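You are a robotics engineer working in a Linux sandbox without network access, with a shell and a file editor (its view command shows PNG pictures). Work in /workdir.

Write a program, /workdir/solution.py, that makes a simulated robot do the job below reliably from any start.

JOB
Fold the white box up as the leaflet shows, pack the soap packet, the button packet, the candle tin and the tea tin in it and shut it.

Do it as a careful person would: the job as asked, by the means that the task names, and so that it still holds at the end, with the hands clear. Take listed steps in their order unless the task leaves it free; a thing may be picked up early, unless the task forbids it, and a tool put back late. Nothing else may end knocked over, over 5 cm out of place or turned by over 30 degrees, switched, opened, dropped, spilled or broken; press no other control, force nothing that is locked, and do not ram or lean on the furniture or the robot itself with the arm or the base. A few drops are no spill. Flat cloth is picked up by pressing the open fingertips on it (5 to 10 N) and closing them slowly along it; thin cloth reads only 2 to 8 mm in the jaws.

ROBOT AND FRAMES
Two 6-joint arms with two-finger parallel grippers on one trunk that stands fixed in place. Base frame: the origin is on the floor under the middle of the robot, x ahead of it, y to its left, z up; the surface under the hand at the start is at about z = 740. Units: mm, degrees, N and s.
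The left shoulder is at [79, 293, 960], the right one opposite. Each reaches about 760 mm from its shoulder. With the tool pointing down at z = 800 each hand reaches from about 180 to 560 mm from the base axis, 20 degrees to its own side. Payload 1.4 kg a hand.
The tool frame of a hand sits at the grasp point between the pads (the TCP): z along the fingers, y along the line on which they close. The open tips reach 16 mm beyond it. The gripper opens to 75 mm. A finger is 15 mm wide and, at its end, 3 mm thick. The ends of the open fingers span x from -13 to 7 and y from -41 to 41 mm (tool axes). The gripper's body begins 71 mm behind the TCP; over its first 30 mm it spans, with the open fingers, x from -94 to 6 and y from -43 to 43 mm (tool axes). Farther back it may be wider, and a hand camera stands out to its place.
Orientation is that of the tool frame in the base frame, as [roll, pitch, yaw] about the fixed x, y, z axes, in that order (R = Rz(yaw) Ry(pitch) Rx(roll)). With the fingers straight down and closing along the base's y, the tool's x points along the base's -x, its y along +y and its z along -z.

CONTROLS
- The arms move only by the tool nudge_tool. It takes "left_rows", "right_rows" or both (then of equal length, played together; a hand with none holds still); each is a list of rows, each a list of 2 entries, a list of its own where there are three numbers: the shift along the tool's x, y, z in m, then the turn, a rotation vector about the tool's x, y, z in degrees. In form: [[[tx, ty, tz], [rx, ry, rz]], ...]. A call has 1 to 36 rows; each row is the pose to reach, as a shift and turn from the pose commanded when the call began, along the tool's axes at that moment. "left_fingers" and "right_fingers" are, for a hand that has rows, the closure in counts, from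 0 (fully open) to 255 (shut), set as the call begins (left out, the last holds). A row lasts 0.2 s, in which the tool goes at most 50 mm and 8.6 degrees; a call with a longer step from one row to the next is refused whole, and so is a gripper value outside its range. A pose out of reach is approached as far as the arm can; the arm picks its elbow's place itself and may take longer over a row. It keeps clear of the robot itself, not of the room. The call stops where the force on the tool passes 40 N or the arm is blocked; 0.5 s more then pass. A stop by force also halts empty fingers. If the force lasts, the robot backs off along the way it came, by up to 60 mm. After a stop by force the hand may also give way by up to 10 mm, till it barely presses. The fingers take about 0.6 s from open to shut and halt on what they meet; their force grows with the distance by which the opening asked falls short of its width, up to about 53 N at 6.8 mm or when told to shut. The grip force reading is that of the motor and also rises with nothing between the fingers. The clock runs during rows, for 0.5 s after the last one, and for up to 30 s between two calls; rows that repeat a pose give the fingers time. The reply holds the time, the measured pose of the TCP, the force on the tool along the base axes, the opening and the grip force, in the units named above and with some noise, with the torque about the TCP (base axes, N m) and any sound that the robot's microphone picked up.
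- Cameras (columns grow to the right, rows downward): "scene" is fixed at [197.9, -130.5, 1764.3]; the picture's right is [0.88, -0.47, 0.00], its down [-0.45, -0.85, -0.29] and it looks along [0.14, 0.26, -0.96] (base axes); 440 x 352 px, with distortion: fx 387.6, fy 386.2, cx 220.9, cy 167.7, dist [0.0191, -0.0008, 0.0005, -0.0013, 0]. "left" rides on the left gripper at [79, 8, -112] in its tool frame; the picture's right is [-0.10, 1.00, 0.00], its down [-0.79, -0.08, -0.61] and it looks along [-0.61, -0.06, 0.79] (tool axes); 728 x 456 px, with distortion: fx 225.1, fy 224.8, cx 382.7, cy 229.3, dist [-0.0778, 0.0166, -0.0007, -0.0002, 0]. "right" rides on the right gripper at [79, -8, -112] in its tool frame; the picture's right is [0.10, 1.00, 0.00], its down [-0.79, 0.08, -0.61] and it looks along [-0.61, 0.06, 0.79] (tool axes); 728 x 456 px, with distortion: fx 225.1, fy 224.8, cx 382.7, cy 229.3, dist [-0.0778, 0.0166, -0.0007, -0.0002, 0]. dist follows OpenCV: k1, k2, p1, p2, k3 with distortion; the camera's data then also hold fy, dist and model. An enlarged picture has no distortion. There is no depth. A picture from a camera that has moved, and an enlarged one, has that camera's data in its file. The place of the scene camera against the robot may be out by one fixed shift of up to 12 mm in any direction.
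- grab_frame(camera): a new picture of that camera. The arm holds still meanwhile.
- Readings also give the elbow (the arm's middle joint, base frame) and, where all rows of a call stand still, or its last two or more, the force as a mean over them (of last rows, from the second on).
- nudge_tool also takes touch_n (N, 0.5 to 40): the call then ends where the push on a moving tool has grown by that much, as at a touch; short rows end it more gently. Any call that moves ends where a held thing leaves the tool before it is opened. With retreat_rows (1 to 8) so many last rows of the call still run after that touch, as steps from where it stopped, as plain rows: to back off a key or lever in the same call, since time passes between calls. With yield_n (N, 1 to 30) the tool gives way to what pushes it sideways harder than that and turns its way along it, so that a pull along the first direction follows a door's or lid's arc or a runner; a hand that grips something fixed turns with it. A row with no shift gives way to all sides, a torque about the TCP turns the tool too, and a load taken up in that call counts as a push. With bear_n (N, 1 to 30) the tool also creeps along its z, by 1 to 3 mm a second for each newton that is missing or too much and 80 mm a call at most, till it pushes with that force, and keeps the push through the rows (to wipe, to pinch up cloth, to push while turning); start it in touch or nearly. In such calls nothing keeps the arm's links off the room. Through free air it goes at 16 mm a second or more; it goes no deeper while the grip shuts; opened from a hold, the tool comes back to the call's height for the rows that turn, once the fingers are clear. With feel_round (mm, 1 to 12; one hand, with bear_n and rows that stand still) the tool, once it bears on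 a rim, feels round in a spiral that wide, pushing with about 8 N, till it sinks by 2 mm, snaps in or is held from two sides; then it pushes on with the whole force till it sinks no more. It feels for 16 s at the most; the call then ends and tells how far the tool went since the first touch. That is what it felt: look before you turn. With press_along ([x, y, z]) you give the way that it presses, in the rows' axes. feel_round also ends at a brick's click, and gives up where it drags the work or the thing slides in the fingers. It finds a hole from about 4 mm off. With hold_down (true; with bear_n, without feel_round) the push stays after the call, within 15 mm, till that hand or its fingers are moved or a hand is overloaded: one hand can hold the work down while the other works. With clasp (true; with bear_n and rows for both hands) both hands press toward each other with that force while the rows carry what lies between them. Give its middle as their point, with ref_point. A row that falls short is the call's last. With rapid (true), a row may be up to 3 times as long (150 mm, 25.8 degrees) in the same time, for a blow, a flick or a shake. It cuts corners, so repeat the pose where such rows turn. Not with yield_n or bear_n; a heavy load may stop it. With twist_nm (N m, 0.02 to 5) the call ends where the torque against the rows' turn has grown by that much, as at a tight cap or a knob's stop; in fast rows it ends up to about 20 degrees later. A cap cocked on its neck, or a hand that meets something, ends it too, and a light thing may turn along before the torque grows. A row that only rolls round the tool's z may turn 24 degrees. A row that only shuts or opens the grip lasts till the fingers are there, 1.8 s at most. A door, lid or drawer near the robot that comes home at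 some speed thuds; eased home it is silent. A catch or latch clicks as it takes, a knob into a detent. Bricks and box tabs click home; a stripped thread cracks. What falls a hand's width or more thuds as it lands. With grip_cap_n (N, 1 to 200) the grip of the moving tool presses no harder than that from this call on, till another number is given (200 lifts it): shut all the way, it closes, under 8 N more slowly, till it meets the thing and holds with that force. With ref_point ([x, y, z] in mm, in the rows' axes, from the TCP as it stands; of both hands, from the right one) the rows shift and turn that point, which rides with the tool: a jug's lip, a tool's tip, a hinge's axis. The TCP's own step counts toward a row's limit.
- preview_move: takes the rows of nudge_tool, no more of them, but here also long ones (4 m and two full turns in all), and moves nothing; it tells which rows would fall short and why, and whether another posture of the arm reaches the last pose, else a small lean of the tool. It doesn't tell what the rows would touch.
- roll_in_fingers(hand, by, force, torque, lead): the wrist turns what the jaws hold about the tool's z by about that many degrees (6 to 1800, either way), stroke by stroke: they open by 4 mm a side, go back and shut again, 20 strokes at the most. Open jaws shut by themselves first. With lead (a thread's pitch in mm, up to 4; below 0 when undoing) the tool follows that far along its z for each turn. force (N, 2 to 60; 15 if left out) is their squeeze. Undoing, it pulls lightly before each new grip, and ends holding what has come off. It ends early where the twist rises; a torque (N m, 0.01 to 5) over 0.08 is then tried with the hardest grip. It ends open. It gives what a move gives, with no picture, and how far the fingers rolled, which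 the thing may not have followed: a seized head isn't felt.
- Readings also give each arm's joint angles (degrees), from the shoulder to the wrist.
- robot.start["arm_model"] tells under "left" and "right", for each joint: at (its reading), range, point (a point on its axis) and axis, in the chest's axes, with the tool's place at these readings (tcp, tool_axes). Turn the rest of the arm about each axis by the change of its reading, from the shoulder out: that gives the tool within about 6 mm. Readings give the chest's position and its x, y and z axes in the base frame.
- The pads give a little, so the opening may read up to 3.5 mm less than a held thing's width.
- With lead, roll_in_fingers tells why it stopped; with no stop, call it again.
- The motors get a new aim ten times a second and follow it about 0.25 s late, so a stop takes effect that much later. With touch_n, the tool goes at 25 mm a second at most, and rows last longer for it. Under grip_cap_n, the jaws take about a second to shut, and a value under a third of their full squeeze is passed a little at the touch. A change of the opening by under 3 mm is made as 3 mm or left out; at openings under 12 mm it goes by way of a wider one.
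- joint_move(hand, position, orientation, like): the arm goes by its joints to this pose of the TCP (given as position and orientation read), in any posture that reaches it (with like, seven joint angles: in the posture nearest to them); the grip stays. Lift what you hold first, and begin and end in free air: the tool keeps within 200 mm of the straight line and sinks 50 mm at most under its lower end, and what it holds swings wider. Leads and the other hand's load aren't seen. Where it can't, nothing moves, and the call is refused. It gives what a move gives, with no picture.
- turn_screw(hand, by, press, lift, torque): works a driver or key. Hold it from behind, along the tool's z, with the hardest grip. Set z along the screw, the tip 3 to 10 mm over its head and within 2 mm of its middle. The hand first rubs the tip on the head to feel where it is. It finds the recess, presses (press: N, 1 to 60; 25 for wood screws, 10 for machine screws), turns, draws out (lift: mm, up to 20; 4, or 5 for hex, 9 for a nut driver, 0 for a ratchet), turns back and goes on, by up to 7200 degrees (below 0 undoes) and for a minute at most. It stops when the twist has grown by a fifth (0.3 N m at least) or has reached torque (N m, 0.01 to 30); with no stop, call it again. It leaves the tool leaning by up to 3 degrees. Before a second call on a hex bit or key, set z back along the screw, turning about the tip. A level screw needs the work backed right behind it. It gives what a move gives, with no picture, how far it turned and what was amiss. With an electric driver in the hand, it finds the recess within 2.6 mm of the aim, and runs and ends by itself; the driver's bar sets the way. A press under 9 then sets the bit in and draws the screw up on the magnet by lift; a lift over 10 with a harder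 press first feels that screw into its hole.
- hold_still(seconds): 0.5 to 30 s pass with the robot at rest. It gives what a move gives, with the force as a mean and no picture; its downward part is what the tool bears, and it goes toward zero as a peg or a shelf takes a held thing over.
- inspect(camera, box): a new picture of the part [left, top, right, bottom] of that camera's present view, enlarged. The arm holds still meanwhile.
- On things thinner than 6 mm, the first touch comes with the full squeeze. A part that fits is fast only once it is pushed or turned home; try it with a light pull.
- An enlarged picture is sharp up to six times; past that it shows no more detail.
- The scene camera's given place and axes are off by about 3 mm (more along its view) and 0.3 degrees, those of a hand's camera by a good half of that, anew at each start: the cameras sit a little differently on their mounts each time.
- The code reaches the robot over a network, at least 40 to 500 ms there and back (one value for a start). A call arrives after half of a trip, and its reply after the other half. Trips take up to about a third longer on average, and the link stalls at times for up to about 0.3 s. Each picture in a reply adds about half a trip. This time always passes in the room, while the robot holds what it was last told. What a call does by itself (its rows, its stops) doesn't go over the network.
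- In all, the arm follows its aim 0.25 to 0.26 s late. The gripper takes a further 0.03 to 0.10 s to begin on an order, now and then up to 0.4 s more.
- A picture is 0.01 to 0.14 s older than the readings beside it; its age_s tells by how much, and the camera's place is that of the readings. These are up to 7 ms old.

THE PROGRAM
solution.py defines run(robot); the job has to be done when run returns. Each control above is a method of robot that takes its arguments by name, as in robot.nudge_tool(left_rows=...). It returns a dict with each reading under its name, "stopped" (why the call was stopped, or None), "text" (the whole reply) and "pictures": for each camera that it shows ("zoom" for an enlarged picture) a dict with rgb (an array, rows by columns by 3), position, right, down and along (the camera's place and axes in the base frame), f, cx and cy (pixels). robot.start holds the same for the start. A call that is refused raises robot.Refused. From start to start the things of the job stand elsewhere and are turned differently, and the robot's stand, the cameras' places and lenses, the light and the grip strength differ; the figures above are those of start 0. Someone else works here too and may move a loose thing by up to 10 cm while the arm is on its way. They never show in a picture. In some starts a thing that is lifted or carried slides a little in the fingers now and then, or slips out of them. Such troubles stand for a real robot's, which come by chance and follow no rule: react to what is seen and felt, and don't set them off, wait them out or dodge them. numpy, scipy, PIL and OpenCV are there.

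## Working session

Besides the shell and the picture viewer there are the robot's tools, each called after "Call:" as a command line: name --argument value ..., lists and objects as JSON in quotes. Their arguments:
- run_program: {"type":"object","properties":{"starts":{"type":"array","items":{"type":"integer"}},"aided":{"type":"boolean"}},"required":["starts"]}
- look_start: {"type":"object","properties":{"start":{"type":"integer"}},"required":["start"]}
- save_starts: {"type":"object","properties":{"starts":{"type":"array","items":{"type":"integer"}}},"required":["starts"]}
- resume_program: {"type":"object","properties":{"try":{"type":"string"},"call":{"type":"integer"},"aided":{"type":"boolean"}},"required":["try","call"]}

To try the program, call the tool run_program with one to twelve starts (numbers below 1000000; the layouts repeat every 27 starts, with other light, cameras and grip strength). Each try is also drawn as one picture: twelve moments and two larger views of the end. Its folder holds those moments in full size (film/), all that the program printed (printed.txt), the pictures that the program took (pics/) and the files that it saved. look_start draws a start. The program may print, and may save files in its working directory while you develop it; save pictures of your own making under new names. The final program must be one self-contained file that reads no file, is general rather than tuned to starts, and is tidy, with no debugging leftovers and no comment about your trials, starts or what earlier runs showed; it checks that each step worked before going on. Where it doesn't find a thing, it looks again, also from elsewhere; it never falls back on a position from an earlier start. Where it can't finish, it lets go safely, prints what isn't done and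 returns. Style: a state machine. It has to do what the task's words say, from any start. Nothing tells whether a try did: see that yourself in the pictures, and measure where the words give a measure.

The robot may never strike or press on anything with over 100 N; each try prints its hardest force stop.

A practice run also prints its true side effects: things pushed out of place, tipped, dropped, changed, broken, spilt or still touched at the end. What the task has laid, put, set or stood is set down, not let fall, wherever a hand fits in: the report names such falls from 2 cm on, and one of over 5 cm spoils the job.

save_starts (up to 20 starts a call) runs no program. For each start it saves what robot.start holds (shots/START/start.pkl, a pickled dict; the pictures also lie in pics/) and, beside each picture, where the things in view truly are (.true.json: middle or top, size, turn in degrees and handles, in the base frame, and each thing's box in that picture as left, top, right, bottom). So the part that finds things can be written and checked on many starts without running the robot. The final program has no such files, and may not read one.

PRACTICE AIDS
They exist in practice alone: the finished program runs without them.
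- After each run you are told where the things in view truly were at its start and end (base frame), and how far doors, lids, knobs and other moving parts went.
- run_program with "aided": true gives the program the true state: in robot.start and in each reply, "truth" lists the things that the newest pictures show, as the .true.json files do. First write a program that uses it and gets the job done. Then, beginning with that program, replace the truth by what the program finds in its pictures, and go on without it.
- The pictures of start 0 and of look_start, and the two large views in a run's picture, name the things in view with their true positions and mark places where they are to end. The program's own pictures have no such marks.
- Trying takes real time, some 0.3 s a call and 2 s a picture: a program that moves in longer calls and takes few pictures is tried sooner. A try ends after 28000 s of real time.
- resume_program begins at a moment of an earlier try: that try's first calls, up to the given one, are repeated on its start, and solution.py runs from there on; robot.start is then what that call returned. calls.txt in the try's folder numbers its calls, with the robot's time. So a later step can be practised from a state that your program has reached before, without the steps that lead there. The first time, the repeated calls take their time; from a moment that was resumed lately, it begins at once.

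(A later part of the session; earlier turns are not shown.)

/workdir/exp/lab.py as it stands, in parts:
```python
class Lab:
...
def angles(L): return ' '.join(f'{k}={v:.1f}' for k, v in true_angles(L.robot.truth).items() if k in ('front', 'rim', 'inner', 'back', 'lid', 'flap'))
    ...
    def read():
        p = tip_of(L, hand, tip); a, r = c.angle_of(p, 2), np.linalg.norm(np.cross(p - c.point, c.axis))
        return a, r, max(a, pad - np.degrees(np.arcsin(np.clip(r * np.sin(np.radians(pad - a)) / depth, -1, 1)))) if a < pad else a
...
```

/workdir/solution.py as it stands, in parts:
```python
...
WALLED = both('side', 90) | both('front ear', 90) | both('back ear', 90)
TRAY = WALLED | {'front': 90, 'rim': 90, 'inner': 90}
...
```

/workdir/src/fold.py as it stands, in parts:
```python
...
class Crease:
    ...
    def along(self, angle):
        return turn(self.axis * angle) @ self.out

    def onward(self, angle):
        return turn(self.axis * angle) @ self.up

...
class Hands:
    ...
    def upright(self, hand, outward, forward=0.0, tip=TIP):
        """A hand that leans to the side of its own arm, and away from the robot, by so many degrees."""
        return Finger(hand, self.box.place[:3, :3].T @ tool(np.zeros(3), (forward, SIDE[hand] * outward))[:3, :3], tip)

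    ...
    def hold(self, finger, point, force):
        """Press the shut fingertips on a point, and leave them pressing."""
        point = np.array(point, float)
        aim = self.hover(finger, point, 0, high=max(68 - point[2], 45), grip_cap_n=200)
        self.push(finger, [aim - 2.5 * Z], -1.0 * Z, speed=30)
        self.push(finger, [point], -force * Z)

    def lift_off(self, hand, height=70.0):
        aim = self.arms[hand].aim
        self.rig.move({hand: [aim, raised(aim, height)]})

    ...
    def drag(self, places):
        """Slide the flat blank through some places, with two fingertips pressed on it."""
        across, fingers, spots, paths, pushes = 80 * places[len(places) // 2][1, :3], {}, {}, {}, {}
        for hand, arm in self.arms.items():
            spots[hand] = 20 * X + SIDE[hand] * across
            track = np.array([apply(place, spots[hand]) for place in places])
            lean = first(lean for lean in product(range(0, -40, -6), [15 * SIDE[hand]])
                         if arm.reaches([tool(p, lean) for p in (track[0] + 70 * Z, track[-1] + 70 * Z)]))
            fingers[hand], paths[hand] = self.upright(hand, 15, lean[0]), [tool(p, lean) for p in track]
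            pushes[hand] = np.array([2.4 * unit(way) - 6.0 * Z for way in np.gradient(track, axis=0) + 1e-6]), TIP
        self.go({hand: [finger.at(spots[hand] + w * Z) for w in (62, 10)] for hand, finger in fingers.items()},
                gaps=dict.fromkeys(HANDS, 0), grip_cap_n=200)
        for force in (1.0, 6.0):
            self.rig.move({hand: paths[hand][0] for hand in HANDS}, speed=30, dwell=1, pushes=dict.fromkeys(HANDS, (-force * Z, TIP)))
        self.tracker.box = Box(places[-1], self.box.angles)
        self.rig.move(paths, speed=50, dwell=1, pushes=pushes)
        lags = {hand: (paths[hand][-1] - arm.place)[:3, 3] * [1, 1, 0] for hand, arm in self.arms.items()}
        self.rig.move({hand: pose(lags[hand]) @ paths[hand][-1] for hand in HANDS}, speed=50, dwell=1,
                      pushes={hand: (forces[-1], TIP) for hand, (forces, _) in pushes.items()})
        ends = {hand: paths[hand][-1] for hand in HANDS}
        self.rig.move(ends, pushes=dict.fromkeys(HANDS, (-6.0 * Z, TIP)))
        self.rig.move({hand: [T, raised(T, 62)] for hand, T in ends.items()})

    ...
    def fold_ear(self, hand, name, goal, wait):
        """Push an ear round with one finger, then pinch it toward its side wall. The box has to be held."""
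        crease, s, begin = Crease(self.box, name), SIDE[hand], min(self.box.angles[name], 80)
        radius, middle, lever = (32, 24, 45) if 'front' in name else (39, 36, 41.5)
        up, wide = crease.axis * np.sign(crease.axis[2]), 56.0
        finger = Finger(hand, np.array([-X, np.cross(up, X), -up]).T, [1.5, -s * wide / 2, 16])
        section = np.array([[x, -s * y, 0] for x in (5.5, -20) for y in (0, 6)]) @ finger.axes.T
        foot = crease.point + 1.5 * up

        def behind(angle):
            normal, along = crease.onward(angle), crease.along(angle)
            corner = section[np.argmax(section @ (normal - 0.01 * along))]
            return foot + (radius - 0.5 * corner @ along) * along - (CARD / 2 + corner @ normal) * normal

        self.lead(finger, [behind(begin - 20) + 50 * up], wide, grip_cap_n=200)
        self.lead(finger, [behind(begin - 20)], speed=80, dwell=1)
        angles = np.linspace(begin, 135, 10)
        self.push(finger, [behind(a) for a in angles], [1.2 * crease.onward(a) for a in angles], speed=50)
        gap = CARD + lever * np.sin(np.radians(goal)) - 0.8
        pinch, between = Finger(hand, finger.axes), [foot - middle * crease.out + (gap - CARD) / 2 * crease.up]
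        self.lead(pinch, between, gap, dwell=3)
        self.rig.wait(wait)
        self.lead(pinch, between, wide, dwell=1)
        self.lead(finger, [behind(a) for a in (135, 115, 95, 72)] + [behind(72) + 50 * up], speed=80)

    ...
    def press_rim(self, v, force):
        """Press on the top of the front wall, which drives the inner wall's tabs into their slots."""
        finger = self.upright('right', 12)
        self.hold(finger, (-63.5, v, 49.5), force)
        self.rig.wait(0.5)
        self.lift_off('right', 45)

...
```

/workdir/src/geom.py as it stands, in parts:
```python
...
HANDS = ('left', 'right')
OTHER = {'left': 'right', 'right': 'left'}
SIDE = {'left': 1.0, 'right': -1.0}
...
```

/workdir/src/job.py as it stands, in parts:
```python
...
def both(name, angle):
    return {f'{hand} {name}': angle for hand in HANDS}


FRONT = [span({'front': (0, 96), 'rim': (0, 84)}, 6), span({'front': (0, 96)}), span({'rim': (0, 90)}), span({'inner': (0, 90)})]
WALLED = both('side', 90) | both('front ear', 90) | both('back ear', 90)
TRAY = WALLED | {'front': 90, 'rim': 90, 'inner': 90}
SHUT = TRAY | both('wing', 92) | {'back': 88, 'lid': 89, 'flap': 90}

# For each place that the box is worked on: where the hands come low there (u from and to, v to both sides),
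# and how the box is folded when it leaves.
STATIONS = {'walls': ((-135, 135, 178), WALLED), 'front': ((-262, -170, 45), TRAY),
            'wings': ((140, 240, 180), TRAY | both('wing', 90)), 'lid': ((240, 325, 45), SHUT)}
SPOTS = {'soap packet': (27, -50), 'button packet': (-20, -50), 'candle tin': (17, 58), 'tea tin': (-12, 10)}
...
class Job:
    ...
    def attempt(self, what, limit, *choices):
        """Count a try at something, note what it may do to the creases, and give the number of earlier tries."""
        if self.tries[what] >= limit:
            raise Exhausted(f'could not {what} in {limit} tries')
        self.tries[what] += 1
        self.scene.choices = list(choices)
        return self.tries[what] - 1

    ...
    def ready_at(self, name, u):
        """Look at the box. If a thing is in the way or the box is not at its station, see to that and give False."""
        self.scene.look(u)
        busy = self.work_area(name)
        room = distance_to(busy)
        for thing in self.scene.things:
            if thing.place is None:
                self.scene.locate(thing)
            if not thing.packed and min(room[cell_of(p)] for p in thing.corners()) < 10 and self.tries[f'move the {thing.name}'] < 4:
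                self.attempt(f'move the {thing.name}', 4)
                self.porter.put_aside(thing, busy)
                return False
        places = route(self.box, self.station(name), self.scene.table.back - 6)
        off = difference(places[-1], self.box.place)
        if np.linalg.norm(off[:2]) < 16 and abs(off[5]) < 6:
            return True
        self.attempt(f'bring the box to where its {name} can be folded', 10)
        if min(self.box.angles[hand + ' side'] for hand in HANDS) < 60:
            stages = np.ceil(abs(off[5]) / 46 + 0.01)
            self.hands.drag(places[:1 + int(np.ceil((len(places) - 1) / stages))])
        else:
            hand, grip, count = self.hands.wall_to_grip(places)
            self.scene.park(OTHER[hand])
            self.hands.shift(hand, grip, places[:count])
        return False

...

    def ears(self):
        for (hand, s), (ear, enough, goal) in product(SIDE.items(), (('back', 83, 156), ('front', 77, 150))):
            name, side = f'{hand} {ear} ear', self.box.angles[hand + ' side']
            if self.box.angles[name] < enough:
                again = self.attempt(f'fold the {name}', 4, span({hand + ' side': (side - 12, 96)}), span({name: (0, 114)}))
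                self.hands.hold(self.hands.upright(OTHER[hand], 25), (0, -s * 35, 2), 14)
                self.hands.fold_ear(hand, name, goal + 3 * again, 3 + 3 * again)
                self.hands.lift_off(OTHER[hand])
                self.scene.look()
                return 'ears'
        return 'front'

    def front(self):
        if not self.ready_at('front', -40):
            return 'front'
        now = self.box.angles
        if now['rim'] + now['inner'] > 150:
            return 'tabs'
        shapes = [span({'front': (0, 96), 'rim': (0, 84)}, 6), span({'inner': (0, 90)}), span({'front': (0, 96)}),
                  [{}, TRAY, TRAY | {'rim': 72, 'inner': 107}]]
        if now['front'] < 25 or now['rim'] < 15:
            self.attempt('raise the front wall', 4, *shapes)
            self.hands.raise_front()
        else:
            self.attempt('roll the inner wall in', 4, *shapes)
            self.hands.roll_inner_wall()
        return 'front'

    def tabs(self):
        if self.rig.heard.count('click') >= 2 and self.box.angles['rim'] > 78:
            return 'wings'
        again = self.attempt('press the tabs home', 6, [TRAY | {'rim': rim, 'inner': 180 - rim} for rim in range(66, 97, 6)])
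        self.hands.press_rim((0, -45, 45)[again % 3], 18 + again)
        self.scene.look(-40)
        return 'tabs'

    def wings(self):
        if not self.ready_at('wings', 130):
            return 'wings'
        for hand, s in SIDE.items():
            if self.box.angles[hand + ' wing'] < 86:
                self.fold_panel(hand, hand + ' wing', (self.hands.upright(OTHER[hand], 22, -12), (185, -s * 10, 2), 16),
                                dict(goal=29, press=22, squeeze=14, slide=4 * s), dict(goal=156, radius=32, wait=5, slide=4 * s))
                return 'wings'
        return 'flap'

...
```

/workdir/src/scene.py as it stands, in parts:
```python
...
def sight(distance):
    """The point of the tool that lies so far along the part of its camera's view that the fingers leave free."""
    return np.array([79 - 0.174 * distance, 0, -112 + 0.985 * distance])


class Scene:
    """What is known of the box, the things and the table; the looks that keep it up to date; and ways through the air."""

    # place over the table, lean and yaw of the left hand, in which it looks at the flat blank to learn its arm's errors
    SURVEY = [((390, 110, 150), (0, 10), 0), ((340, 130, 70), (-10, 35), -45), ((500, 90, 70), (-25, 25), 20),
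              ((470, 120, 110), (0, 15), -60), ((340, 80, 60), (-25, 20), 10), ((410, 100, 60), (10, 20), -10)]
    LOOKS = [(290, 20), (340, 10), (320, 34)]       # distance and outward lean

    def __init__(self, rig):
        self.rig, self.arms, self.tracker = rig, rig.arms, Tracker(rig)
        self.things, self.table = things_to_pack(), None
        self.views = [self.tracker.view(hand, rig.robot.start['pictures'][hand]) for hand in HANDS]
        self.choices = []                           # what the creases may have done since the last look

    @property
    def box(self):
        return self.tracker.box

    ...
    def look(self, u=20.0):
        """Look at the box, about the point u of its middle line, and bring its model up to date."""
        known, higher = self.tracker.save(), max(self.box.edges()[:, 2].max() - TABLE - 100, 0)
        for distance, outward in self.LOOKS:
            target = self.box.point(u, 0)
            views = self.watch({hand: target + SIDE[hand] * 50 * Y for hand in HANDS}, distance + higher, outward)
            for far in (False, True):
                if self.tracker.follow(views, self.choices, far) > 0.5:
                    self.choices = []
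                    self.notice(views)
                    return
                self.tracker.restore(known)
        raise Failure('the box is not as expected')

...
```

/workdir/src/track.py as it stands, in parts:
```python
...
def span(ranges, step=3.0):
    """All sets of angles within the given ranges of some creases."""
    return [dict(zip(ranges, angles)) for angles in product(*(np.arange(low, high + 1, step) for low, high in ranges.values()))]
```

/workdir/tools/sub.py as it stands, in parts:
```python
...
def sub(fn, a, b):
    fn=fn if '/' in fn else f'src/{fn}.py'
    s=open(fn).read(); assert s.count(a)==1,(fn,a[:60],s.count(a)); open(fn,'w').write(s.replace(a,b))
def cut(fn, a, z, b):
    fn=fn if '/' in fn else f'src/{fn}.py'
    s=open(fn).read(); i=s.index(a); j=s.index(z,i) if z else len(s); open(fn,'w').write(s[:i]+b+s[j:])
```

```bash
cd /workdir && cat src/devrig.py src/devrun.py tools/t_look.py tools/show.py tools/sub.py tools/build.py; nproc; ls runs | tail -5
```

```text
# ---------------------------------------------------------------- development helpers
import pickle, base64
np.set_printoptions(precision=1, suppress=True, linewidth=200)
SHORT = {'wall top': 'rim', 'inner wall': 'inner', 'front wall': 'front', 'back wall': 'back', 'lid flap': 'flap',
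         'left lid wing': 'left wing', 'right lid wing': 'right wing'}
def true_angles(truth):
    return {SHORT.get(t['name'][10:], t['name'][10:]): t['now'] for t in truth if 'now' in t and t['name'].startswith('white box')}
def true_place(truth):
    b = [t for t in truth if t['name'] == 'white box']
    return b[0] if b else None
def abbr(n): return ''.join(w[0] for w in n.split()).upper() if ' ' in n else n
class Counting:
    def __init__(s, robot, n=0):
        s.robot, s.n, s.start, s.Refused, s.truth, s.last = robot, n, robot.start, robot.Refused, robot.start.get('truth'), None
    def __getattr__(s, name):
        def call(**kw):
            s.n += 1
            r = getattr(s.robot, name)(**kw)
            if name != 'preview_move': s.truth = r.get('truth'); s.last = r
            return r
        return call

import io
class _P(pickle.Pickler):
    def persistent_id(self, o):
        return o.__name__ if isinstance(o, type) and globals().get(o.__name__) is o and o.__module__ in ('<run_path>', '__main__', 'builtins') and o.__name__[0].isupper() else None
class _U(pickle.Unpickler):
    def persistent_load(self, name): return globals()[name]
def dump(o, fn):
    with open(fn, 'wb') as f: _P(f, 2).dump(o)
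def load(data): return _U(io.BytesIO(data)).load()
def _getstate(s):
    d = {k: v for k, v in s.__dict__.items() if k not in ('card', 'light', 'tint', 'warm', 'smoothed', 'rgb', 'hidden')}
    return d | {'png': cv2.imencode('.png', s.rgb)[1], 'hid': cv2.imencode('.png', s.hidden)[1]}
def _setstate(s, d):
    rgb = cv2.imdecode(d.pop('png'), 1); hid = cv2.imdecode(d.pop('hid'), 0)
    View.__init__(s, dict(rgb=rgb, right=X, down=Y, along=Z, position=X, f=1, cx=0, cy=0)); s.__dict__.update(d); s.hidden = hid
View.__getstate__, View.__setstate__ = _getstate, _setstate
Rig.__getstate__ = lambda s: s.__dict__ | {'robot': None}

import time as _time, traceback, functools
DEV = dict(robot=None, job=None, said={}, depth=0)
def log(*a):
    with open('log.txt', 'a') as f: print(f"[{DEV['robot'].n}]", *a, file=f)
def truth_line():
    t = DEV['robot'].truth or []; b = true_place(t); out = ''
    if b: out += f"({b['centre'][0]:.0f},{b['centre'][1]:.0f},{b['yaw']+90:.0f}{',z%d t%d' % (b['centre'][2], b['tilt']) if b['tilt'] or b['centre'][2] > 742 else ''}) "
    old = DEV['said']; new = {k: v for k, v in true_angles(t).items() if abs(v - old.get(k, 0)) > 1.4}; old |= new
    return out + ' '.join(f'{abbr(k)}={v:.0f}' for k, v in sorted(new.items()))
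def traced(cls, name, args=True):
    f = getattr(cls, name)
    @functools.wraps(f)
    def g(s, *a, **k):
        label = name + ' ' + ' '.join(getattr(x, 'name', x) for x in a if isinstance(x, (str, Thing)))
        DEV['depth'] += 1
        try: r = f(s, *a, **k)
        except Failure as e: log('  ' * DEV['depth'] + label, 'FAILED', str(e)[:150], truth_line()); raise
        finally: DEV['depth'] -= 1
        log('  ' * (DEV['depth'] + 1) + label, '' if r is None else np.round(r, 1), truth_line()); return r
    setattr(cls, name, g)
for _n in 'drag shift pry swing fold fold_ear slip_under raise_front roll_inner_wall press_rim raise_lid bring_lid_over shut press_lid'.split(): traced(Hands, _n)
for _n in ('pick', 'put'): traced(Porter, _n)
traced(Scene, 'locate')
_move = Rig.move
def move(s, paths, *a, **k):
    try: _move(s, paths, *a, **k)
    finally:
        job = DEV['job']
        if job.box is not None and DEV['depth']:
            I = inverse(job.box.place); b = true_place(DEV['robot'].truth or []); t = true_angles(DEV['robot'].truth or [])
            old = DEV.setdefault('fine', {}); new = {n: v for n, v in t.items() if abs(v - old.get(n, 0)) > 0.9}; old |= new
            tips = {h: (k.get('pushes') or {}).get(h, (0, TIP))[1] for h in set(paths) | set(k.get('gaps') or {})}
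            with open('fine.txt', 'a') as f:
                print(f"[{DEV['robot'].n}]", sys._getframe(1).f_code.co_name[:4], b and (round(b['centre'][0]), round(b['centre'][1]), round(b['yaw'] + 90)), *(f'{abbr(n)}={v:.0f}' for n, v in new.items()),
                      *(f"| {h[0]} {apply(I @ s.arms[h].place, tip)} F {I[:3, :3] @ s.arms[h].push(np.array(tip))} g{s.arms[h].gap:.0f}" for h, tip in tips.items()), (DEV['robot'].last or {}).get('heard') or '', file=f)
import sys
Rig.move = move
_follow = Tracker.follow
def follow(s, views, choices, far=False):
    R = DEV['robot']; dump((s, views, choices, far, DEV['truths']), f'look_{R.n}_{int(far)}.pkl')
    share = _follow(s, views, choices, far); t = {}; b = None
    for T in DEV['truths']: t |= true_angles(T or []); b = true_place(T or []) or b
    p = s.box.place; out = f'look{"F" * far} {share:.2f} ({p[0, 3]:.0f},{p[1, 3]:.0f},{turn_of(p)[2]:.0f}) '
    if b: out += f"err({p[0, 3] - b['centre'][0]:.0f},{p[1, 3] - b['centre'][1]:.0f},{wrap(turn_of(p)[2] - b['yaw'] - 90):.0f}) "
    names = {n for c in choices for a in c for n in a}
    log('    ' + out + ' '.join(f"{abbr(n)}={v:.0f}" + (f'/{t[n]:.0f}' if n in t else '') for n, v in s.box.angles.items()
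                                if (n in names and len(names) < 5) or n in names and ' ' not in n or abs(v - t.get(n, v)) > 3.5))
    return share
Tracker.follow = follow
_picture = Rig.picture
def picture(s, hand):
    r = _picture(s, hand); DEV['truths'] = DEV.get('truths', [])[-1:] + [DEV['robot'].truth]; return r
Rig.picture = picture
_Table = Table.__init__
def table(s, *a):
    dump(a, 'table.pkl'); _Table(s, *a); job = DEV['job']; b = true_place(DEV['robot'].truth or []); p = job.box.place
    log('table', s.front, s.back, 'box', p[:2, 3], turn_of(p)[2].round(1), b and (b['centre'][:2], b['yaw'] + 90), [t.place is not None and t.place[:2].round().tolist() for t in job.scene.things],
        [(a.offsets, a.base[:3, 3]) for a in job.rig.arms.values()])
Table.__init__ = table
class Halt(Exception): pass
def staged(name):
    f = getattr(Job, name)
    def g(s):
        views, s.scene.views = s.scene.views, s.scene.views if name == 'survey' else []
        dump((DEV['robot'].n, s), f"mark_{DEV['robot'].n}.pkl"); s.scene.views = views
        log(name.upper(), 't', round((DEV['robot'].last or {}).get('time_s', 0)))
        if name == UNTIL or sum(s.troubles.values()) > DEV['troubles'] + TROUBLES: raise Halt
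        try: return f(s)
        except Failure as e: log('FAILURE', str(e)[:200]); raise
    setattr(Job, name, g)
for _n in Job.STEPS: staged(_n)
def run(robot):
    robot = DEV['robot'] = Counting(robot)
    if BLOB: robot.n, job = load(base64.b64decode(BLOB)); job.rig.robot = robot
    else: job = Job(robot)
    DEV['job'], DEV['troubles'] = job, sum(job.troubles.values())
    try: job.run()
    except Halt: print('halted at', job.state)
    except Exception: print(traceback.format_exc()[-900:])
_notice = Scene.notice
def notice(s, views):
    if len(views) == 1: dump((views, s.things, s.tracker.tints, DEV['robot'].truth), f"seek_{DEV['robot'].n}.pkl")
    return _notice(s, views)
Scene.notice = notice
# t_look.py pattern : follow on saved looks, with the present code
exec(open('/workdir/tools/dev.py').read())
import time,warnings; warnings.simplefilter('ignore')
for f in sorted([f for p in sys.argv[1:] for f in glob.glob(p)],key=lambda f:(f.split('/')[1],int(f.split('_')[-2]))):
    tr,V,ch,far,T=load(open(f,'rb').read()); t=merged(T); t0=time.time()
    if not getattr(tr,'tints',None): tr.tints=load(open(os.path.dirname(f)+'/table.pkl','rb').read())[1]
    if os.environ.get('CH'): ch=eval(os.environ['CH'])
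    sh=tr.follow(V,ch,far)
    print(f[5:8],f.split('_')[-2],f'{sh:.2f} {time.time()-t0:.1f}s',*(f'{abbr(n)}={v:.0f}/{t[n]:.0f}' for n,v in tr.box.angles.items() if abs(v-t.get(n,v))>3))
# show.py look.pkl ... : the views with the fitted (or TRUE=1: true) model
exec(open('/workdir/tools/dev.py').read())
ims=[]
for f in sys.argv[1:]:
    tr,V,ch,far,T=load(open(glob.glob(f)[0],'rb').read())
    if os.environ.get('TRUE'): tr.box=tr.box.folded(merged(T)); ch=[]
    print(round(tr.follow(V,ch,far),2),{abbr(k):round(v) for k,v in tr.box.angles.items() if abs(v)>2})
    ims+=[overlay(v,tr.box,1.4,(620,420)) for v in V]
sheet(ims,2)
import os; os.chdir('/workdir')
def sub(fn, a, b):
    fn=fn if '/' in fn else f'src/{fn}.py'
    s=open(fn).read(); assert s.count(a)==1,(fn,a[:60],s.count(a)); open(fn,'w').write(s.replace(a,b))
def cut(fn, a, z, b):
    fn=fn if '/' in fn else f'src/{fn}.py'
    s=open(fn).read(); i=s.index(a); j=s.index(z,i) if z else len(s); open(fn,'w').write(s[:i]+b+s[j:])
# build.py [dev] [until=STATE] [mark=FILE] [troubles=N]
import sys,base64
o=dict(a.partition('=')[::2] for a in sys.argv[1:])
rd=lambda n: open(f'/workdir/src/{n}.py').read()
s=''.join(rd(n) for n in 'geom model view arm track find fold scene job'.split())
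if o:
    s+=rd('devrig')+rd('devrun')+f"UNTIL={o.get('until')!r}\nTROUBLES={int(o.get('troubles',99))}\nBLOB={base64.b64encode(open(o['mark'],'rb').read()).decode() if 'mark' in o else None!r}\n"
open('/workdir/solution.py','w').write(s); compile(s,'solution.py','exec'); print(len(s.splitlines()),'lines')
2
046_start20
047_start20
048_start108
049_start108
050_start108
```

```bash
cd /workdir && cat tools/dev.py; cat runs/050*/log.txt | cut -c1-190 | tail -75
```

```text
import sys,pickle,glob,json,os
_src=''.join(open(f'/workdir/src/{n}.py').read() for n in os.environ.get('MODS','geom model view arm track find fold scene job devrig').split())
exec(compile(_src,'lib','exec'))
np.set_printoptions(precision=1,suppress=True,linewidth=170)
def read_pose(r,h): return pose(r[h+'_position'],Rotation.from_euler('xyz',r[h+'_orientation'],degrees=True).as_matrix())
def bright(rgb):
    im=rgb[...,::-1].astype(np.float32); return np.ascontiguousarray(np.clip(255*(im/np.percentile(im,99.5))**0.9,0,255).astype(np.uint8))
def overlay(view,box,sc=1.0,crop=None):
    im=cv2.resize(bright(view.rgb),None,fx=sc,fy=sc,interpolation=cv2.INTER_CUBIC)
    cs,_=cv2.findContours(cv2.resize(view.hidden,None,fx=sc,fy=sc),cv2.RETR_LIST,cv2.CHAIN_APPROX_NONE); cv2.drawContours(im,cs,-1,(0,200,200),1)
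    e=Edges(box,view).match(2)
    for p,c,f in zip(e.pixels,e.cut,e.found):
        if np.isfinite(p[0]): cv2.circle(im,tuple(np.round(((p+0.5)*sc-0.5)*16).astype(int).tolist()),16,(0,0,255) if not f else (255,0,0) if c else (0,160,0),-1,cv2.LINE_AA,4)
    if crop:
        c=(np.nanmean(view.project(box.edges()),0)*sc).astype(int); c=np.clip(c-np.array(crop)//2,0,np.array(im.shape[1::-1])-crop); im=im[c[1]:c[1]+crop[1],c[0]:c[0]+crop[0]]
    return im
def merged(truths):
    t={}
    for T in truths: t|=true_angles(T or [])
    return t
def sheet(ims,cols,fn='/workdir/pics/m.png'):
    h=max(i.shape[0] for i in ims); w=max(i.shape[1] for i in ims)
    out=np.zeros((h*((len(ims)+cols-1)//cols),w*cols,3),np.uint8)
    for k,i in enumerate(ims): out[k//cols*h:k//cols*h+i.shape[0],k%cols*w:k%cols*w+i.shape[1]]=i
    cv2.imwrite(fn,out)
def true_box(truth):
    b=[t for t in truth if t['name']=='white box'][0]
    return Box(pose([*b['centre'][:2],740],turn([0,0,b['yaw']+90])))
[386]     swing  138.4 (347,0,6) RS=135
[389]   fold right right side  (347,0,6) RS=80
[391] SIDES t 344
[395]     look 0.88 (344,-2,6) err(-3,-2,0) RS=80/80
[409]   shift right  (344,-3,0) 
[409] SIDES t 360
[413]     look 0.81 (341,-5,0) err(-3,-2,0) 
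[413] EARS t 0
[432]   fold_ear left left back ear  (344,-3,0) LBE=90 LS=75
[438]     look 0.90 (341,-4,0) err(-3,-2,0) LS=75/75 LBE=91/90
[438] EARS t 0
[457]   fold_ear left left front ear  (345,-2,0) LFE=87
[463]     look 0.86 (341,-4,0) err(-4,-2,0) LS=75/76 LFE=87/87
[463] EARS t 0
[482]   fold_ear right right back ear  (345,-2,0) LBE=81 LS=82 RBE=90 RS=76
[488]     look 0.75 (341,-5,0) err(-4,-3,0) LBE=87/80 RS=76/76 RBE=91/90
[488] EARS t 0
[507]   fold_ear right right front ear  (351,-2,3) LBE=77 RFE=58 RS=80
[513]     look 0.79 (347,-4,3) err(-4,-2,0) LBE=86/77 RS=80/80 RFE=58/58
[513] EARS t 0
[532]   fold_ear right right front ear  (351,-2,3) LBE=74 LS=83 RFE=88 RS=72
[538]     look 0.82 (348,-4,3) err(-3,-2,0) LBE=83/74 RS=72/72 RFE=89/88
[538] EARS t 0
[538] FRONT t 0
[542]     look 0.85 (347,-4,3) err(-4,-2,0) LBE=81/74
[556]   shift right  (348,-1,89) RS=80
[556] FRONT t 523
[560]     look 0.83 (344,-3,89) err(-4,-2,0) 
[580]     slip_under left  (343,4,90) front=2 LS=80
[600]     swing  94.7 (344,5,89) front=84 inner=6 LFE=88 RBE=80 rim=8
[609]   raise_front   (344,5,89) front=52 inner=2 LFE=87 rim=32
[609] FRONT t 578
[613]     look 0.74 (340,3,89) err(-4,-2,0) front=51/52 rim=78/32 inner=66/2 RBE=89/79
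[647]   roll_inner_wall   (348,5,89) front=59 rim=28
[647] FRONT t 611
[651]     look 0.64 (345,3,89) err(-4,-2,-0) front=59/52 rim=64/28 inner=71/1 RBE=89/79
[685]   roll_inner_wall   (354,7,88) rim=25
[685] FRONT t 644
[689]     look 0.69 (351,7,88) err(-4,-0,0) front=65/52 rim=36/25 inner=89/0 RBE=84/79
[703]   shift right  (344,2,89) front=52
[703] FRONT t 664
[707]     look 0.67 (340,0,89) err(-4,-2,0) front=65/52 rim=39/25 inner=89/0
[741]   roll_inner_wall   (350,3,89) front=60 RBE=78
[741] FRONT t 697
[745]     look 0.72 (347,1,89) err(-3,-2,-0) front=64/52 rim=86/25 inner=89/0
[745] TABS t 0
[754]   press_rim   (350,1,89) front=40
[758]     look 0.48 (347,-0,89) err(-3,-1,-0) front=89/40 rim=66/25 inner=114/0 LFE=91/87 LBE=90/74 RBE=90/78
[758]     lookF 0.48 (347,-0,89) err(-3,-1,-0) front=89/40 rim=66/25 inner=114/0 LFE=91/87 LBE=90/74 RBE=90/78
[762]     look 0.51 (347,-1,89) err(-3,-2,0) front=90/40 rim=68/25 inner=116/0 LS=90/80 LFE=90/87 LBE=90/74 RBE=89/78
[762] TABS t 0
[771]   press_rim   (355,-31,85) RFE=78
[775]     look 0.26 (353,-23,85) err(-2,8,-0) front=90/40 rim=96/25 inner=84/0 LFE=90/86 LBE=86/74 RS=89/80 RFE=90/78 RBE=86/78
[775]     lookF 0.45 (351,-32,85) err(-4,-1,-0) front=89/40 rim=84/25 inner=96/0 LFE=90/86 LBE=90/74 RS=90/80 RFE=90/78 RBE=90/78
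[779]     look 0.23 (355,-22,85) err(-0,9,0) front=90/40 rim=96/25 inner=84/0 LS=89/80 LFE=90/86 LBE=86/74 RS=86/80 RFE=90/78 RBE=93/78
[779]     lookF 0.52 (351,-32,85) err(-4,-1,-0) front=90/40 rim=66/25 inner=114/0 LS=85/80 LFE=90/86 LBE=89/74 RFE=90/78 RBE=90/78
[779] TABS t 0
[788]   press_rim   (344,-52,85) LFE=74
[792]     look 0.52 (340,-53,85) err(-4,-1,-0) front=89/40 rim=66/25 inner=114/0 LFE=90/74 LBE=90/74 RFE=90/78 RBE=89/78
[792] TABS t 0
[801]   press_rim   (343,-54,85) 
[805]     look 0.49 (339,-55,85) err(-4,-1,-0) front=91/40 rim=66/25 inner=114/0 LFE=91/74 LBE=89/74 RFE=90/78 RBE=90/78
[805]     lookF 0.49 (339,-55,85) err(-4,-1,-0) front=91/40 rim=66/25 inner=114/0 LFE=91/74 LBE=89/74 RFE=90/78 RBE=90/78
[809]     look 0.51 (339,-55,85) err(-4,-1,-0) front=90/40 rim=66/25 inner=114/0 LS=91/79 LFE=90/74 LBE=90/74 RFE=90/78 RBE=87/78
[809] TABS t 0
[818]   press_rim   (344,-82,80) RFE=75
[822]     look 0.31 (341,-76,80) err(-3,6,-0) front=90/40 rim=90/25 inner=90/0 LFE=90/74 LBE=91/74 RS=89/80 RFE=90/75 RBE=85/78
[822]     lookF 0.45 (340,-83,80) err(-4,-1,0) front=92/40 rim=67/25 inner=115/0 LFE=91/74 LBE=90/74 RS=90/80 RFE=90/75 RBE=89/78
[826]     look 0.31 (343,-77,80) err(-1,5,0) front=92/40 rim=96/25 inner=84/0 LS=90/79 LFE=90/74 LBE=86/74 RS=84/80 RFE=90/75 RBE=87/78
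[826]     lookF 0.50 (340,-84,80) err(-4,-2,0) front=88/40 rim=68/25 inner=117/0 LS=87/79 LFE=92/74 LBE=89/74 RS=89/80 RFE=90/75 RBE=90/78
[826] TABS t 0
[835]   press_rim   (332,-100,82) 
[839]     look 0.52 (328,-101,82) err(-4,-1,-0) front=90/40 rim=66/25 inner=114/0 LFE=91/74 LBE=90/74 RFE=92/75 RBE=88/78
[839] TABS t 0
[839] FAILURE could not press the tabs home in 6 tries
```

```bash
cd /workdir && CH="[span({'front': (0, 96), 'rim': (0, 84), 'inner': (0,0)}, 6), span({'inner': (0, 90)}), span({'front': (0, 96)}), span({'rim': (0, 90)})]" python3 tools/t_look.py 'runs/050*/look_613_0.pkl' 'runs/050*/look_651_0.pkl' 'runs/050*/look_689_0.pkl' 'runs/050*/look_707_0.pkl' 'runs/050*/look_745_0.pkl'; sed -n '/def follow/,/return self.fit/p' src/track.py | head -5; TRUE=1 python3 tools/show.py 'runs/050*/look_613_0.pkl'
```

```text
050 613 0.76 1.6s RBE=89/79
050 651 0.75 1.6s rim=34/28 inner=-2/1 RBE=88/79
050 689 0.80 1.6s rim=28/25
050 707 0.75 1.6s rim=30/25
050 745 0.78 1.5s rim=28/25
    def follow(self, views, choices, far=False):
        """Find the box again after it was handled. Each of the choices lists the angles that some creases may have."""
        def beyond(names):
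            return [panel for panel in PANELS if set(lineage(panel)) & names]

0.83 {'front': 51, 'rim': 35, 'LS': 81, 'LFE': 87, 'LBE': 73, 'RS': 82, 'RFE': 89, 'RBE': 78}
```

View /workdir/pics/m.png

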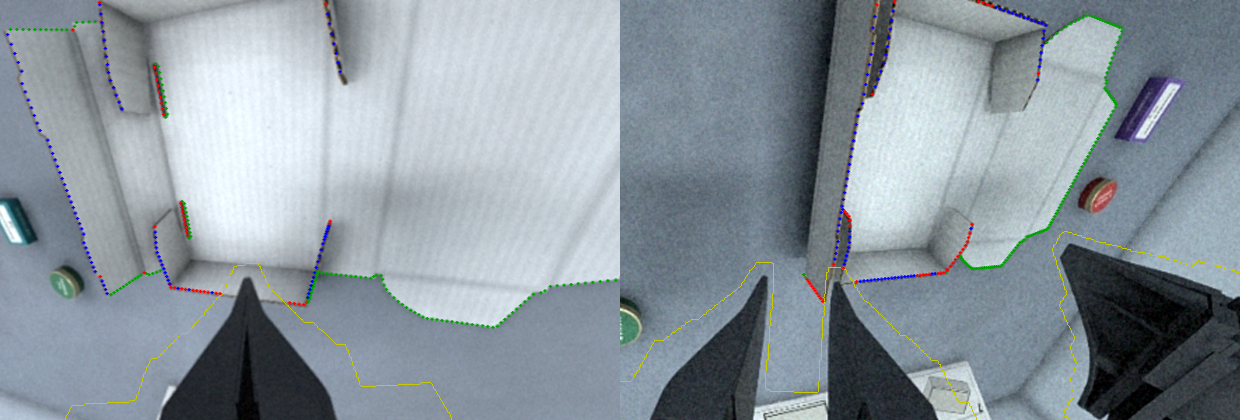

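```bash
cd /workdir && cat > /tmp/p.py <<'EOF'
exec(open('/workdir/tools/sub.py').read())
sub('job',"FRONT = [span({'front': (0, 96), 'rim': (0, 84)}, 6), span({'front': (0, 96)}), span({'rim': (0, 90)}), span({'inner': (0, 90)})]\n","")
sub('job',"SHUT = TRAY | both('wing', 92) | {'back': 88, 'lid': 89, 'flap': 90}\n",
"""SHUT = TRAY | both('wing', 92) | {'back': 88, 'lid': 89, 'flap': 90}

# The searches that find the shape of the front wall and its inner wall, be they loose or latched.
FRONT = [span({'front': (0, 96), 'rim': (0, 84), 'inner': (0, 0)}, 6), span({'inner': (0, 90)}), span({'front': (0, 96)}),
         span({'rim': (0, 90)}), [{}] + [TRAY | {'rim': rim, 'inner': 180 - rim} for rim in range(66, 97, 6)]]
""")
cut('job',"        shapes = [span({'front'","        if now['front'] < 25","")
sub('job',"'raise the front wall', 4, *shapes","'raise the front wall', 4, *FRONT")
sub('job',"'roll the inner wall in', 4, *shapes","'roll the inner wall in', 4, *FRONT")
cut('job',"    def tabs(self):","    def wings","""    def tabs(self):
        now = self.box.angles
        if now['rim'] + now['inner'] < 150:
            return 'front'
        if self.rig.heard.count('click') >= 2 and now['rim'] > 78:
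            return 'wings'
        again = self.attempt('press the tabs home', 6, *FRONT)
        self.hands.press_rim((0, -45, 45)[again % 3], 18 + again)
        self.scene.look(-40)
        return 'tabs'

""")
cut('job',"    def ears(self):","    def front","""    def ears(self):
        now = self.box.angles
        for (hand, s), (ear, enough, goal) in product(SIDE.items(), (('back', 84, 156), ('front', 77, 150))):
            name = f'{hand} {ear} ear'
            if now[name] < enough:
                standing = [span({other: (60, 105)}) for other in WALLED if other != name and now[other] > 60]
                again = self.attempt(f'fold the {name}', 5, *standing, span({name: (0, 114)}))
                self.hands.hold(self.hands.upright(OTHER[hand], 25), (-12, -s * 20, 2), 14)
                self.hands.fold_ear(hand, name, goal + 2 * min(again, 2), 3 + 2 * again)
                self.hands.lift_off(OTHER[hand])
                self.scene.look()
                return 'ears'
        return 'front'

""")
cut('job',"        if np.linalg.norm(off[:2]) < 16","            stages =","""        flat = min(self.box.angles[hand + ' side'] for hand in HANDS) < 60
        if np.linalg.norm(off[:2]) < (20 if flat else 16) and abs(off[5]) < (10 if flat else 6):
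            return True
        self.attempt(f'bring the box to where its {name} can be folded', 10)
        if flat:
""")
sub('fold',"product(range(0, -40, -6), [15 * SIDE[hand]])","product(range(0, -40, -6), [4 * SIDE[hand]])")
sub('fold',"self.upright(hand, 15, lean[0])","self.upright(hand, 4, lean[0])")
sub('fold',"radius, middle, lever = (32, 24, 45) if 'front' in name else (39, 36, 41.5)","middle, lever = (24, 45) if 'front' in name else (36, 41.5)")
sub('fold',"            normal, along = crease.onward(angle), crease.along(angle)\n","            normal, along = crease.onward(angle), crease.along(angle)\n            radius = max(38, 35 / np.sin(np.radians(max(angle, 90))))\n")
sub('fold',"np.linspace(begin, 135, 10)","np.linspace(begin, 128, 10)")
sub('fold',"[1.2 * crease.onward(a) for a in angles]","[2.0 * crease.onward(a) for a in angles]")
sub('fold',"(135, 115, 95, 72)","(128, 112, 95, 72)")
sub('scene',"np.array([79 - 0.174 * distance, 0, -112 + 0.985 * distance])","np.array([79 - 0.25 * distance, 0, -112 + 0.968 * distance])")
sub('scene',"LOOKS = [(290, 20), (340, 10), (320, 34)]       # distance and outward lean","LOOKS = [(305, 20, 0.66), (350, 10, 0.6), (325, 34, 0.5)]       # distance, outward lean, share of edges that must fit")
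sub('scene',"for distance, outward in self.LOOKS","for distance, outward, enough in self.LOOKS")
sub('scene',"self.choices, far) > 0.5","self.choices, far) > enough")
EOF
python3 /tmp/p.py && cat tools/dry.py | head -80
```

```text
# dry run without physics: reach, clearance, hand to hand distance.   dry.py start:E ...
exec(open('/workdir/tools/dev.py').read())
import warnings,traceback; warnings.simplefilter('ignore')
from scipy.spatial.distance import cdist
W={}
def where():
    return '/'.join(f.name for f in traceback.extract_stack() if f.filename=='lib' and f.name not in ('run','go','lead','push','move'))
def cloud(a,q):
    T,pts,_=a.chain(q); P=[]
    for part in gripper_parts(a.gap)+bracket_parts():
        t=np.linspace(0,1,3)[:,None,None,None]; P.append((part[:,None]*t+part[None]*(1-t)).reshape(-1,3)[::3])
    return apply(T,np.concatenate(P)),pts
def fmove(self,paths,speed=150.,spin=38.,gaps=None,dwell=0,pushes=None,**o):
    paths={h:p if isinstance(p,list) else [p] for h,p in paths.items()}
    for h,g in (gaps or {}).items(): paths.setdefault(h,[self.arms[h].aim]); self.arms[h].gap=max(g,3) if g!=52 else 68
    plan=self.plan(paths,speed,spin,pushes or {}); w=where(); self.rows=getattr(self,'rows',0)+len(next(iter(plan.values())))+dwell+3
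    for k in range(0,len(next(iter(plan.values()))),3):
        Q={h:plan[h][-1-k][0] if h in plan else a.q for h,a in self.arms.items()}
        (A,ja),(B,jb)=[cloud(self.arms[h],Q[h]) for h in HANDS]
        d=min(cdist(A,B).min(),cdist(ja[3:5],jb[3:5]).min()-90)
        if d<18: W[w,'hands']=min(W.get((w,'hands'),99),d)
        low=min(A[:,2].min(),B[:,2].min())-TABLE
        if low<-9: W[w,'low']=min(W.get((w,'low'),99),low)
    for h,qs in plan.items():
        a=self.arms[h]; c=min(a.clearance(q+st) for q,st in qs); room=min(min((q+st-a.low).min(),(a.high-q-st).min()) for q,st in qs)
        prev=a.told
        for q,st in qs:
            T=a.chain(q+st)[0]; d=difference(T,prev); prev=T
            if np.linalg.norm(d[:3])>49 or np.linalg.norm(d[3:])>8.5: W[w,'step']=np.linalg.norm(d[3:])
        if c<0: W[w,h+' body']=min(W.get((w,h+' body'),99),c)
        if room<4: W[w,h+' room']=min(W.get((w,h+' room'),99),room)
        a.played(qs); a.q=qs[-1][0]; a.slack*=0
Rig.move=fmove; Rig.wait=lambda *a:None; Rig.settle=lambda s:None; Rig.picture=lambda s,h:None
def grip(s,h,gap,force=200):
    s.arms[h].gap=gap if gap else 3 if force>20 else 41; return s.arms[h].gap
Rig.grip=grip
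Tracker.follow=lambda *a:1.0; Thing.shows_within=lambda s,*a:99*s.packed
def after(name,f):
    g=getattr(Hands,name)
    def h(s,*a,**k):
        try: g(s,*a,**k)
        except Failure as e:
            W[name,str(e)]=0
        s.tracker.box=s.box.folded(f(s,*a))
    setattr(Hands,name,h)
after('pry',lambda s,h,n:{n:6}); after('fold',lambda s,h,n:{n:57 if n=='flap' else 95 if 'wing' in n else 80}); after('fold_ear',lambda s,h,n,*a:{n:88})
after('raise_front',lambda s:{'front':48,'rim':36}); after('roll_inner_wall',lambda s:TRAY); after('raise_lid',lambda s:{'back':37}); after('shut',lambda s:{'back':80,'lid':75}); after('press_lid',lambda s:SHUT)
after('press_rim',lambda s,*a:setattr(s.rig,'heard','click click') or {})
class R: pass
for arg in sys.argv[1:]:
    s,E=map(int,arg.split(':')); W.clear()
    r=R(); r.start=st=pickle.load(open(f'shots/{s}/start.pkl','rb')); job=Job(r); sc=job.scene
    T={t['name']:t for c in ('scene','left','right') for t in json.load(open(f'shots/{s}/pics/000_{c}.true.json'))['things']}
    V=sc.views; sc.tints=sc.tracker.tints={v.hand:table_tint(v) for v in V}; sc.tracker.box=true_box(T.values())
    for t in sc.things: t.place,t.yaw=np.r_[T[t.name]['centre'][:2],740.],T[t.name]['yaw']
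    sc.table=Table(V,sc.tints,sc.box,sc.things); E0=sc.table.front; sc.table.front,sc.table.back=E,E+495; sc.table.seen[:]=True; sc.table.taken&=MAP[...,1]<-300
    sc.tracker.view=lambda h,p:V[0]; sc.notice=lambda v:sc.things
    moves=[]; put=job.porter.put; job.porter.put=lambda f:(moves.append(f"{job.porter.load[1].name[:4]}{job.porter.load[1].place[:2].round().astype(int)}>{f[:2,3].round().astype(int)}") if not (job.state=='pack' and abs(f[1,3])<150) else 0,put(f))
    job.state='sides'; job.back_off=lambda:None
    try:
        while job.state!='done': job.state=getattr(job,job.state)()
    except Failure as e: print('FAIL',job.state,e,'/'.join(f.name for f in traceback.extract_tb(e.__traceback__)))
    print(arg,'E0',E0,f'{job.rig.rows/5:.0f}s',len(moves),[v for k,v in job.tries.items() if k.startswith('bring')])
    for k,v in W.items(): print('    ',*k,round(v))
```

```bash
cd /workdir && CH="FRONT" python3 tools/t_look.py 'runs/050*/look_613_0.pkl' 'runs/050*/look_651_0.pkl' 'runs/050*/look_7[045]*_0.pkl' 'runs/050*/look_839_0.pkl'; python3 tools/dry.py 0:170 5:100 14:280 1:170 2>&1 | tail -30; python3 tools/build.py dev troubles=2
```

```text
050 613 0.81 1.4s rim=36/32 RBE=90/79
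050 651 0.75 1.4s rim=34/28 inner=-2/1 RBE=88/79
050 707 0.75 1.3s
050 745 0.78 1.4s
050 758 0.73 1.3s front=32/40 rim=41/25
050 839 0.71 1.4s LFE=94/74 LBE=89/74 RFE=92/75 RBE=88/78
0:170 E0 82.0 710s 3 [1, 1, 1, 1]
     shut/shut hands 3
5:100 E0 82.0 704s 3 [1, 1, 1, 1]
     shut/shut hands 3
14:280 E0 257.0 709s 3 [1, 1, 1, 1]
     pack/pack_one/put/fly left room 2
     shut/shut hands 3
1:170 E0 167.0 738s 3 [3, 1, 1, 1]
     shut/shut hands 3
1981 lines
```

Call:
run_program --starts '[108]' --aided true

```text
start 108: the program ran to its end; ended at 601 s after 614 calls; force stops 0; side effects: none; picture: runs/051_start108/film.png
truly, at the start (base frame, mm): white box middle [374.0, 25.0, 741.0], turned -63.0 degrees; soap packet middle [230.0, 236.0, 749.0], turned 63.0 degrees; white box inside top [375.0, 26.0, 743.0], turned -63.0 degrees; button packet middle [376.0, -193.0, 749.0], turned 106.0 degrees; candle tin middle [347.0, 270.0, 750.0], turned 125.0 degrees; tea tin middle [483.0, -263.0, 750.0], turned -11.0 degrees; white box right front ear middle [343.0, -125.0, 741.0], turned to -0.0 degrees (shut 90.0, open 0.0); white box left side middle [319.0, 132.0, 741.0], turned to 0.0 degrees (shut 90.0, open 0.0); white box left front ear middle [235.0, 89.0, 741.0], turned to -0.0 degrees (shut 90.0, open 0.0); white box inner wall middle [243.0, -41.0, 741.0], turned to -0.0 degrees (shut 90.0, open 0.0); white box wall top middle [267.0, -29.0, 741.0], turned to -0.0 degrees (shut 90.0, open 0.0); white box left back ear middle [402.0, 174.0, 741.0], turned to 0.0 degrees (shut 90.0, open 0.0); white box front wall middle [291.0, -17.0, 741.0], turned to -0.0 degrees (shut 90.0, open 0.0); white box right side middle [428.0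, -82.0, 741.0], turned to 0.0 degrees (shut 90.0, open 0.0); white box back wall middle [456.0, 67.0, 741.0], turned to -0.0 degrees (shut 90.0, open 0.0); white box left lid wing middle [487.0, 206.0, 741.0], turned to 0.0 degrees (shut 90.0, open 0.0)
truly, at the end (base frame, mm): white box middle [352.0, 2.0, 741.0], turned 0.0 degrees; soap packet middle [272.0, 346.0, 749.0], turned 0.0 degrees; white box inside top [352.0, 3.0, 743.0], turned 0.0 degrees; button packet middle [399.0, -313.0, 749.0], turned 180.0 degrees; candle tin middle [371.0, 346.0, 750.0], turned 128.0 degrees; tea tin middle [483.0, -263.0, 750.0], turned -11.0 degrees; white box inner wall middle [352.0, -76.0, 799.0], turned to 33.6 degrees (shut 90.0, open 0.0); white box left back ear middle [277.0, 67.0, 769.0], turned to 90.3 degrees (shut 90.0, open 0.0); white box back wall middle [352.0, 94.0, 741.0], turned to 0.0 degrees (shut 90.0, open 0.0); white box wall top middle [352.0, -95.0, 782.0], turned to 55.7 degrees (shut 90.0, open 0.0); white box right back ear middle [427.0, 75.0, 769.0], turned to 72.9 degrees (shut 90.0, open 0.0); white box front wall middle [352.0, -82.0, 760.0], turned to 52.1 degrees (shut 90.0, open 0.0); white box left front ear middle [280.0, -67.0, 770.0], turned to 84.5 degrees (shut 90.0, open 0.0); white box left side middle [251.0, 2.0, 765.0], turned to 80.1 degrees (shut 90.0, open 0.0); white box right front ear middle [423.0, -67.0, 770.0], turned to 83.4 degrees (shut 90.0, open 0.0); white box right side middle [452.0, 2.0, 765.0], turned to 80.4 degrees (shut 90.0, open 0.0)
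truly, parts that move: white box right front ear turns from 90 (shut) to 0 (open) degrees: -0 at the start, -2 to 146.6 on the way, 83.4 at the end; white box left side turns from 90 (shut) to 0 (open) degrees: 0 at the start, 0 to 134.9 on the way, 80.1 at the end; white box left front ear turns from 90 (shut) to 0 (open) degrees: -0 at the start, -1.3 to 148.5 on the way, 84.5 at the end; white box inner wall turns from 90 (shut) to 0 (open) degrees: -0 at the start, -0 to 63.6 on the way, 33.6 at the end; white box wall top turns from 90 (shut) to 0 (open) degrees: -0 at the start, -0 to 98.4 on the way, 55.7 at the end; white box left back ear turns from 90 (shut) to 0 (open) degrees: 0 at the start, -1.3 to 161.1 on the way, 90.3 at the end; white box front wall turns from 90 (shut) to 0 (open) degrees: -0 at the start, -0 to 93.2 on the way, 52.1 at the end; white box right side turns from 90 (shut) to 0 (open) degrees: 0 at the start, 0 to 135.3 on the way, 80.4 at the end
Trouble while trying to fold the front wall and roll the inner wall in: the inner wall did not close
Trouble while trying to fold the front wall and roll the inner wall in: the box is not as expected
Trouble while trying to fold the front wall and roll the inner wall in: the inner wall did not roll down
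halted at front
```

```bash
cd /workdir && grep -v '^\[[0-9]*\] [A-Z]* t ' runs/051*/log.txt | cut -c1-150 | tail -42; awk -F'[][]' '$2>455' runs/051*/fine.txt | cut -c1-150 | grep -n -A24 -m1 'rim=' | tail -3
```

```text
[185]   pry left left side  (350,1,9) LS=7
[189]     look 0.97 (347,-0,9) err(-3,-1,-0) LS=7/7
[229]     swing  138.1 (350,1,9) LS=135
[232]   fold left left side  (350,1,9) LS=80
[238]     look 0.89 (347,-1,9) err(-3,-2,-0) LS=79/80
[256]   pry right right side  (350,-1,9) RS=7
[260]     look 0.90 (347,-2,9) err(-3,-1,-0) RS=7/7
[300]     swing  138.2 (350,0,9) RS=135
[303]   fold right right side  (350,0,9) RS=80
[309]     look 0.87 (347,-2,9) err(-3,-2,0) RS=80/80
[323]   shift right  (344,-3,0) 
[327]     look 0.91 (342,-5,0) err(-2,-2,0) 
[346]   fold_ear left left back ear  (344,-3,0) LBE=92 LS=75
[352]     look 0.89 (341,-4,0) err(-3,-1,0) LS=74/75 LBE=94/92 RS=80/80
[371]   fold_ear left left front ear  (345,-3,0) LFE=84 LS=77
[377]     look 0.82 (343,-4,-0) err(-2,-1,-0) LS=77/77 LFE=85/84 LBE=93/92 RS=80/80
[396]   fold_ear right right back ear  (345,-3,0) RBE=91 RS=75
[402]     look 0.85 (342,-4,-0) err(-3,-1,-0) 
[421]   fold_ear right right front ear  (347,-2,1) LBE=90 LS=79 RFE=83 RS=79
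[427]     look 0.86 (344,-3,1) err(-3,-1,-0) 
[431]     look 0.86 (343,-4,1) err(-4,-2,-0) 
[445]   shift right  (343,-1,89) RS=80
[449]     look 0.85 (340,-2,89) err(-3,-1,0) 
[469]     slip_under left  (337,4,90,z742 t1) front=2
[489]     swing  94.3 (337,5,90) front=84 inner=6 LFE=88 RBE=79 RFE=88 rim=8
[498]   raise_front   (337,5,90) front=52 inner=2 LFE=84 RFE=83 rim=32
[502]     look 0.80 (334,3,90) err(-3,-2,-0) front=51/52 rim=35/32 inner=0/2 RBE=90/78
[528]   roll_inner_wall  FAILED the inner wall did not close (344,4,89,z742 t1) front=89 inner=63 LFE=90 LS=90 RFE=90 RS=90 rim=96
[528] FAILURE the inner wall did not close
[542]     look 0.04 (325,1,89) err(-20,91,-1) front=36/88 rim=12/92 inner=0/56 LS=81/89 LFE=85/90 RS=79/91 RFE=85/90 RBE=90/73
[542]     lookF 0.07 (310,-2,84) err(-35,88,-6) front=48/88 rim=-0/92 inner=-0/56 LS=80/89 LFE=85/90 RS=79/91 RFE=85/90 RBE=90/73
[546]     look 0.03 (330,4,94) err(-4,81,4) front=48/88 rim=3/92 inner=0/56 LS=80/89 LFE=85/90 RS=79/91 RBE=90/73
[546]     lookF 0.08 (309,-29,84) err(-25,48,-6) front=66/88 rim=3/92 inner=-0/56 LS=79/89 LFE=85/90 RS=79/91 RBE=90/73
[550]     look 0.12 (309,26,89) err(-31,158,-1) front=59/88 rim=-1/92 inner=-1/56 LS=80/89 LFE=85/90 RS=79/91
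[550]     lookF 0.09 (244,-117,82) err(-96,15,-8) front=100/88 rim=90/92 inner=87/56 LS=81/89 LFE=85/90 RS=79/91
[550] FAILURE the box is not as expected
[560]     look 0.12 (323,23,94) err(-22,138,3) front=18/52 rim=1/56 inner=1/33
[560]     lookF 0.72 (342,-116,91) err(-3,-1,-0) front=48/52 rim=85/56 inner=7/33
[574]   shift right  (344,-1,91) front=51 inner=33 LFE=84 RBE=73 RFE=84 RS=80 rim=55
[578]     look 0.70 (341,-3,90) err(-3,-2,-1) rim=83/55 inner=5/33 RBE=89/73
[604]   roll_inner_wall  FAILED the inner wall did not roll down (352,-3,90) front=74 inner=50 LFE=89 RFE=89 RS=90 rim=69
[604] FAILURE the inner wall did not roll down
27-[514] go (344, 4, 90) front=74 LFE=86 RFE=89 | r [-77.6   0.5  72.6] F [ 1.1  0.3 -0.5] g34 
28-[516] go (344, 4, 90) rim=44 inner=4 front=91 LFE=97 RFE=90 | r [-51.7   0.4  66.7] F [ 2.   0.  -2.9] g34 
29-[518] go (344, 4, 90) rim=62 inner=8 LFE=99 LS=83 | r [-47.    0.1  58.2] F [ 2.2  0.1 -6.8] g34 
```

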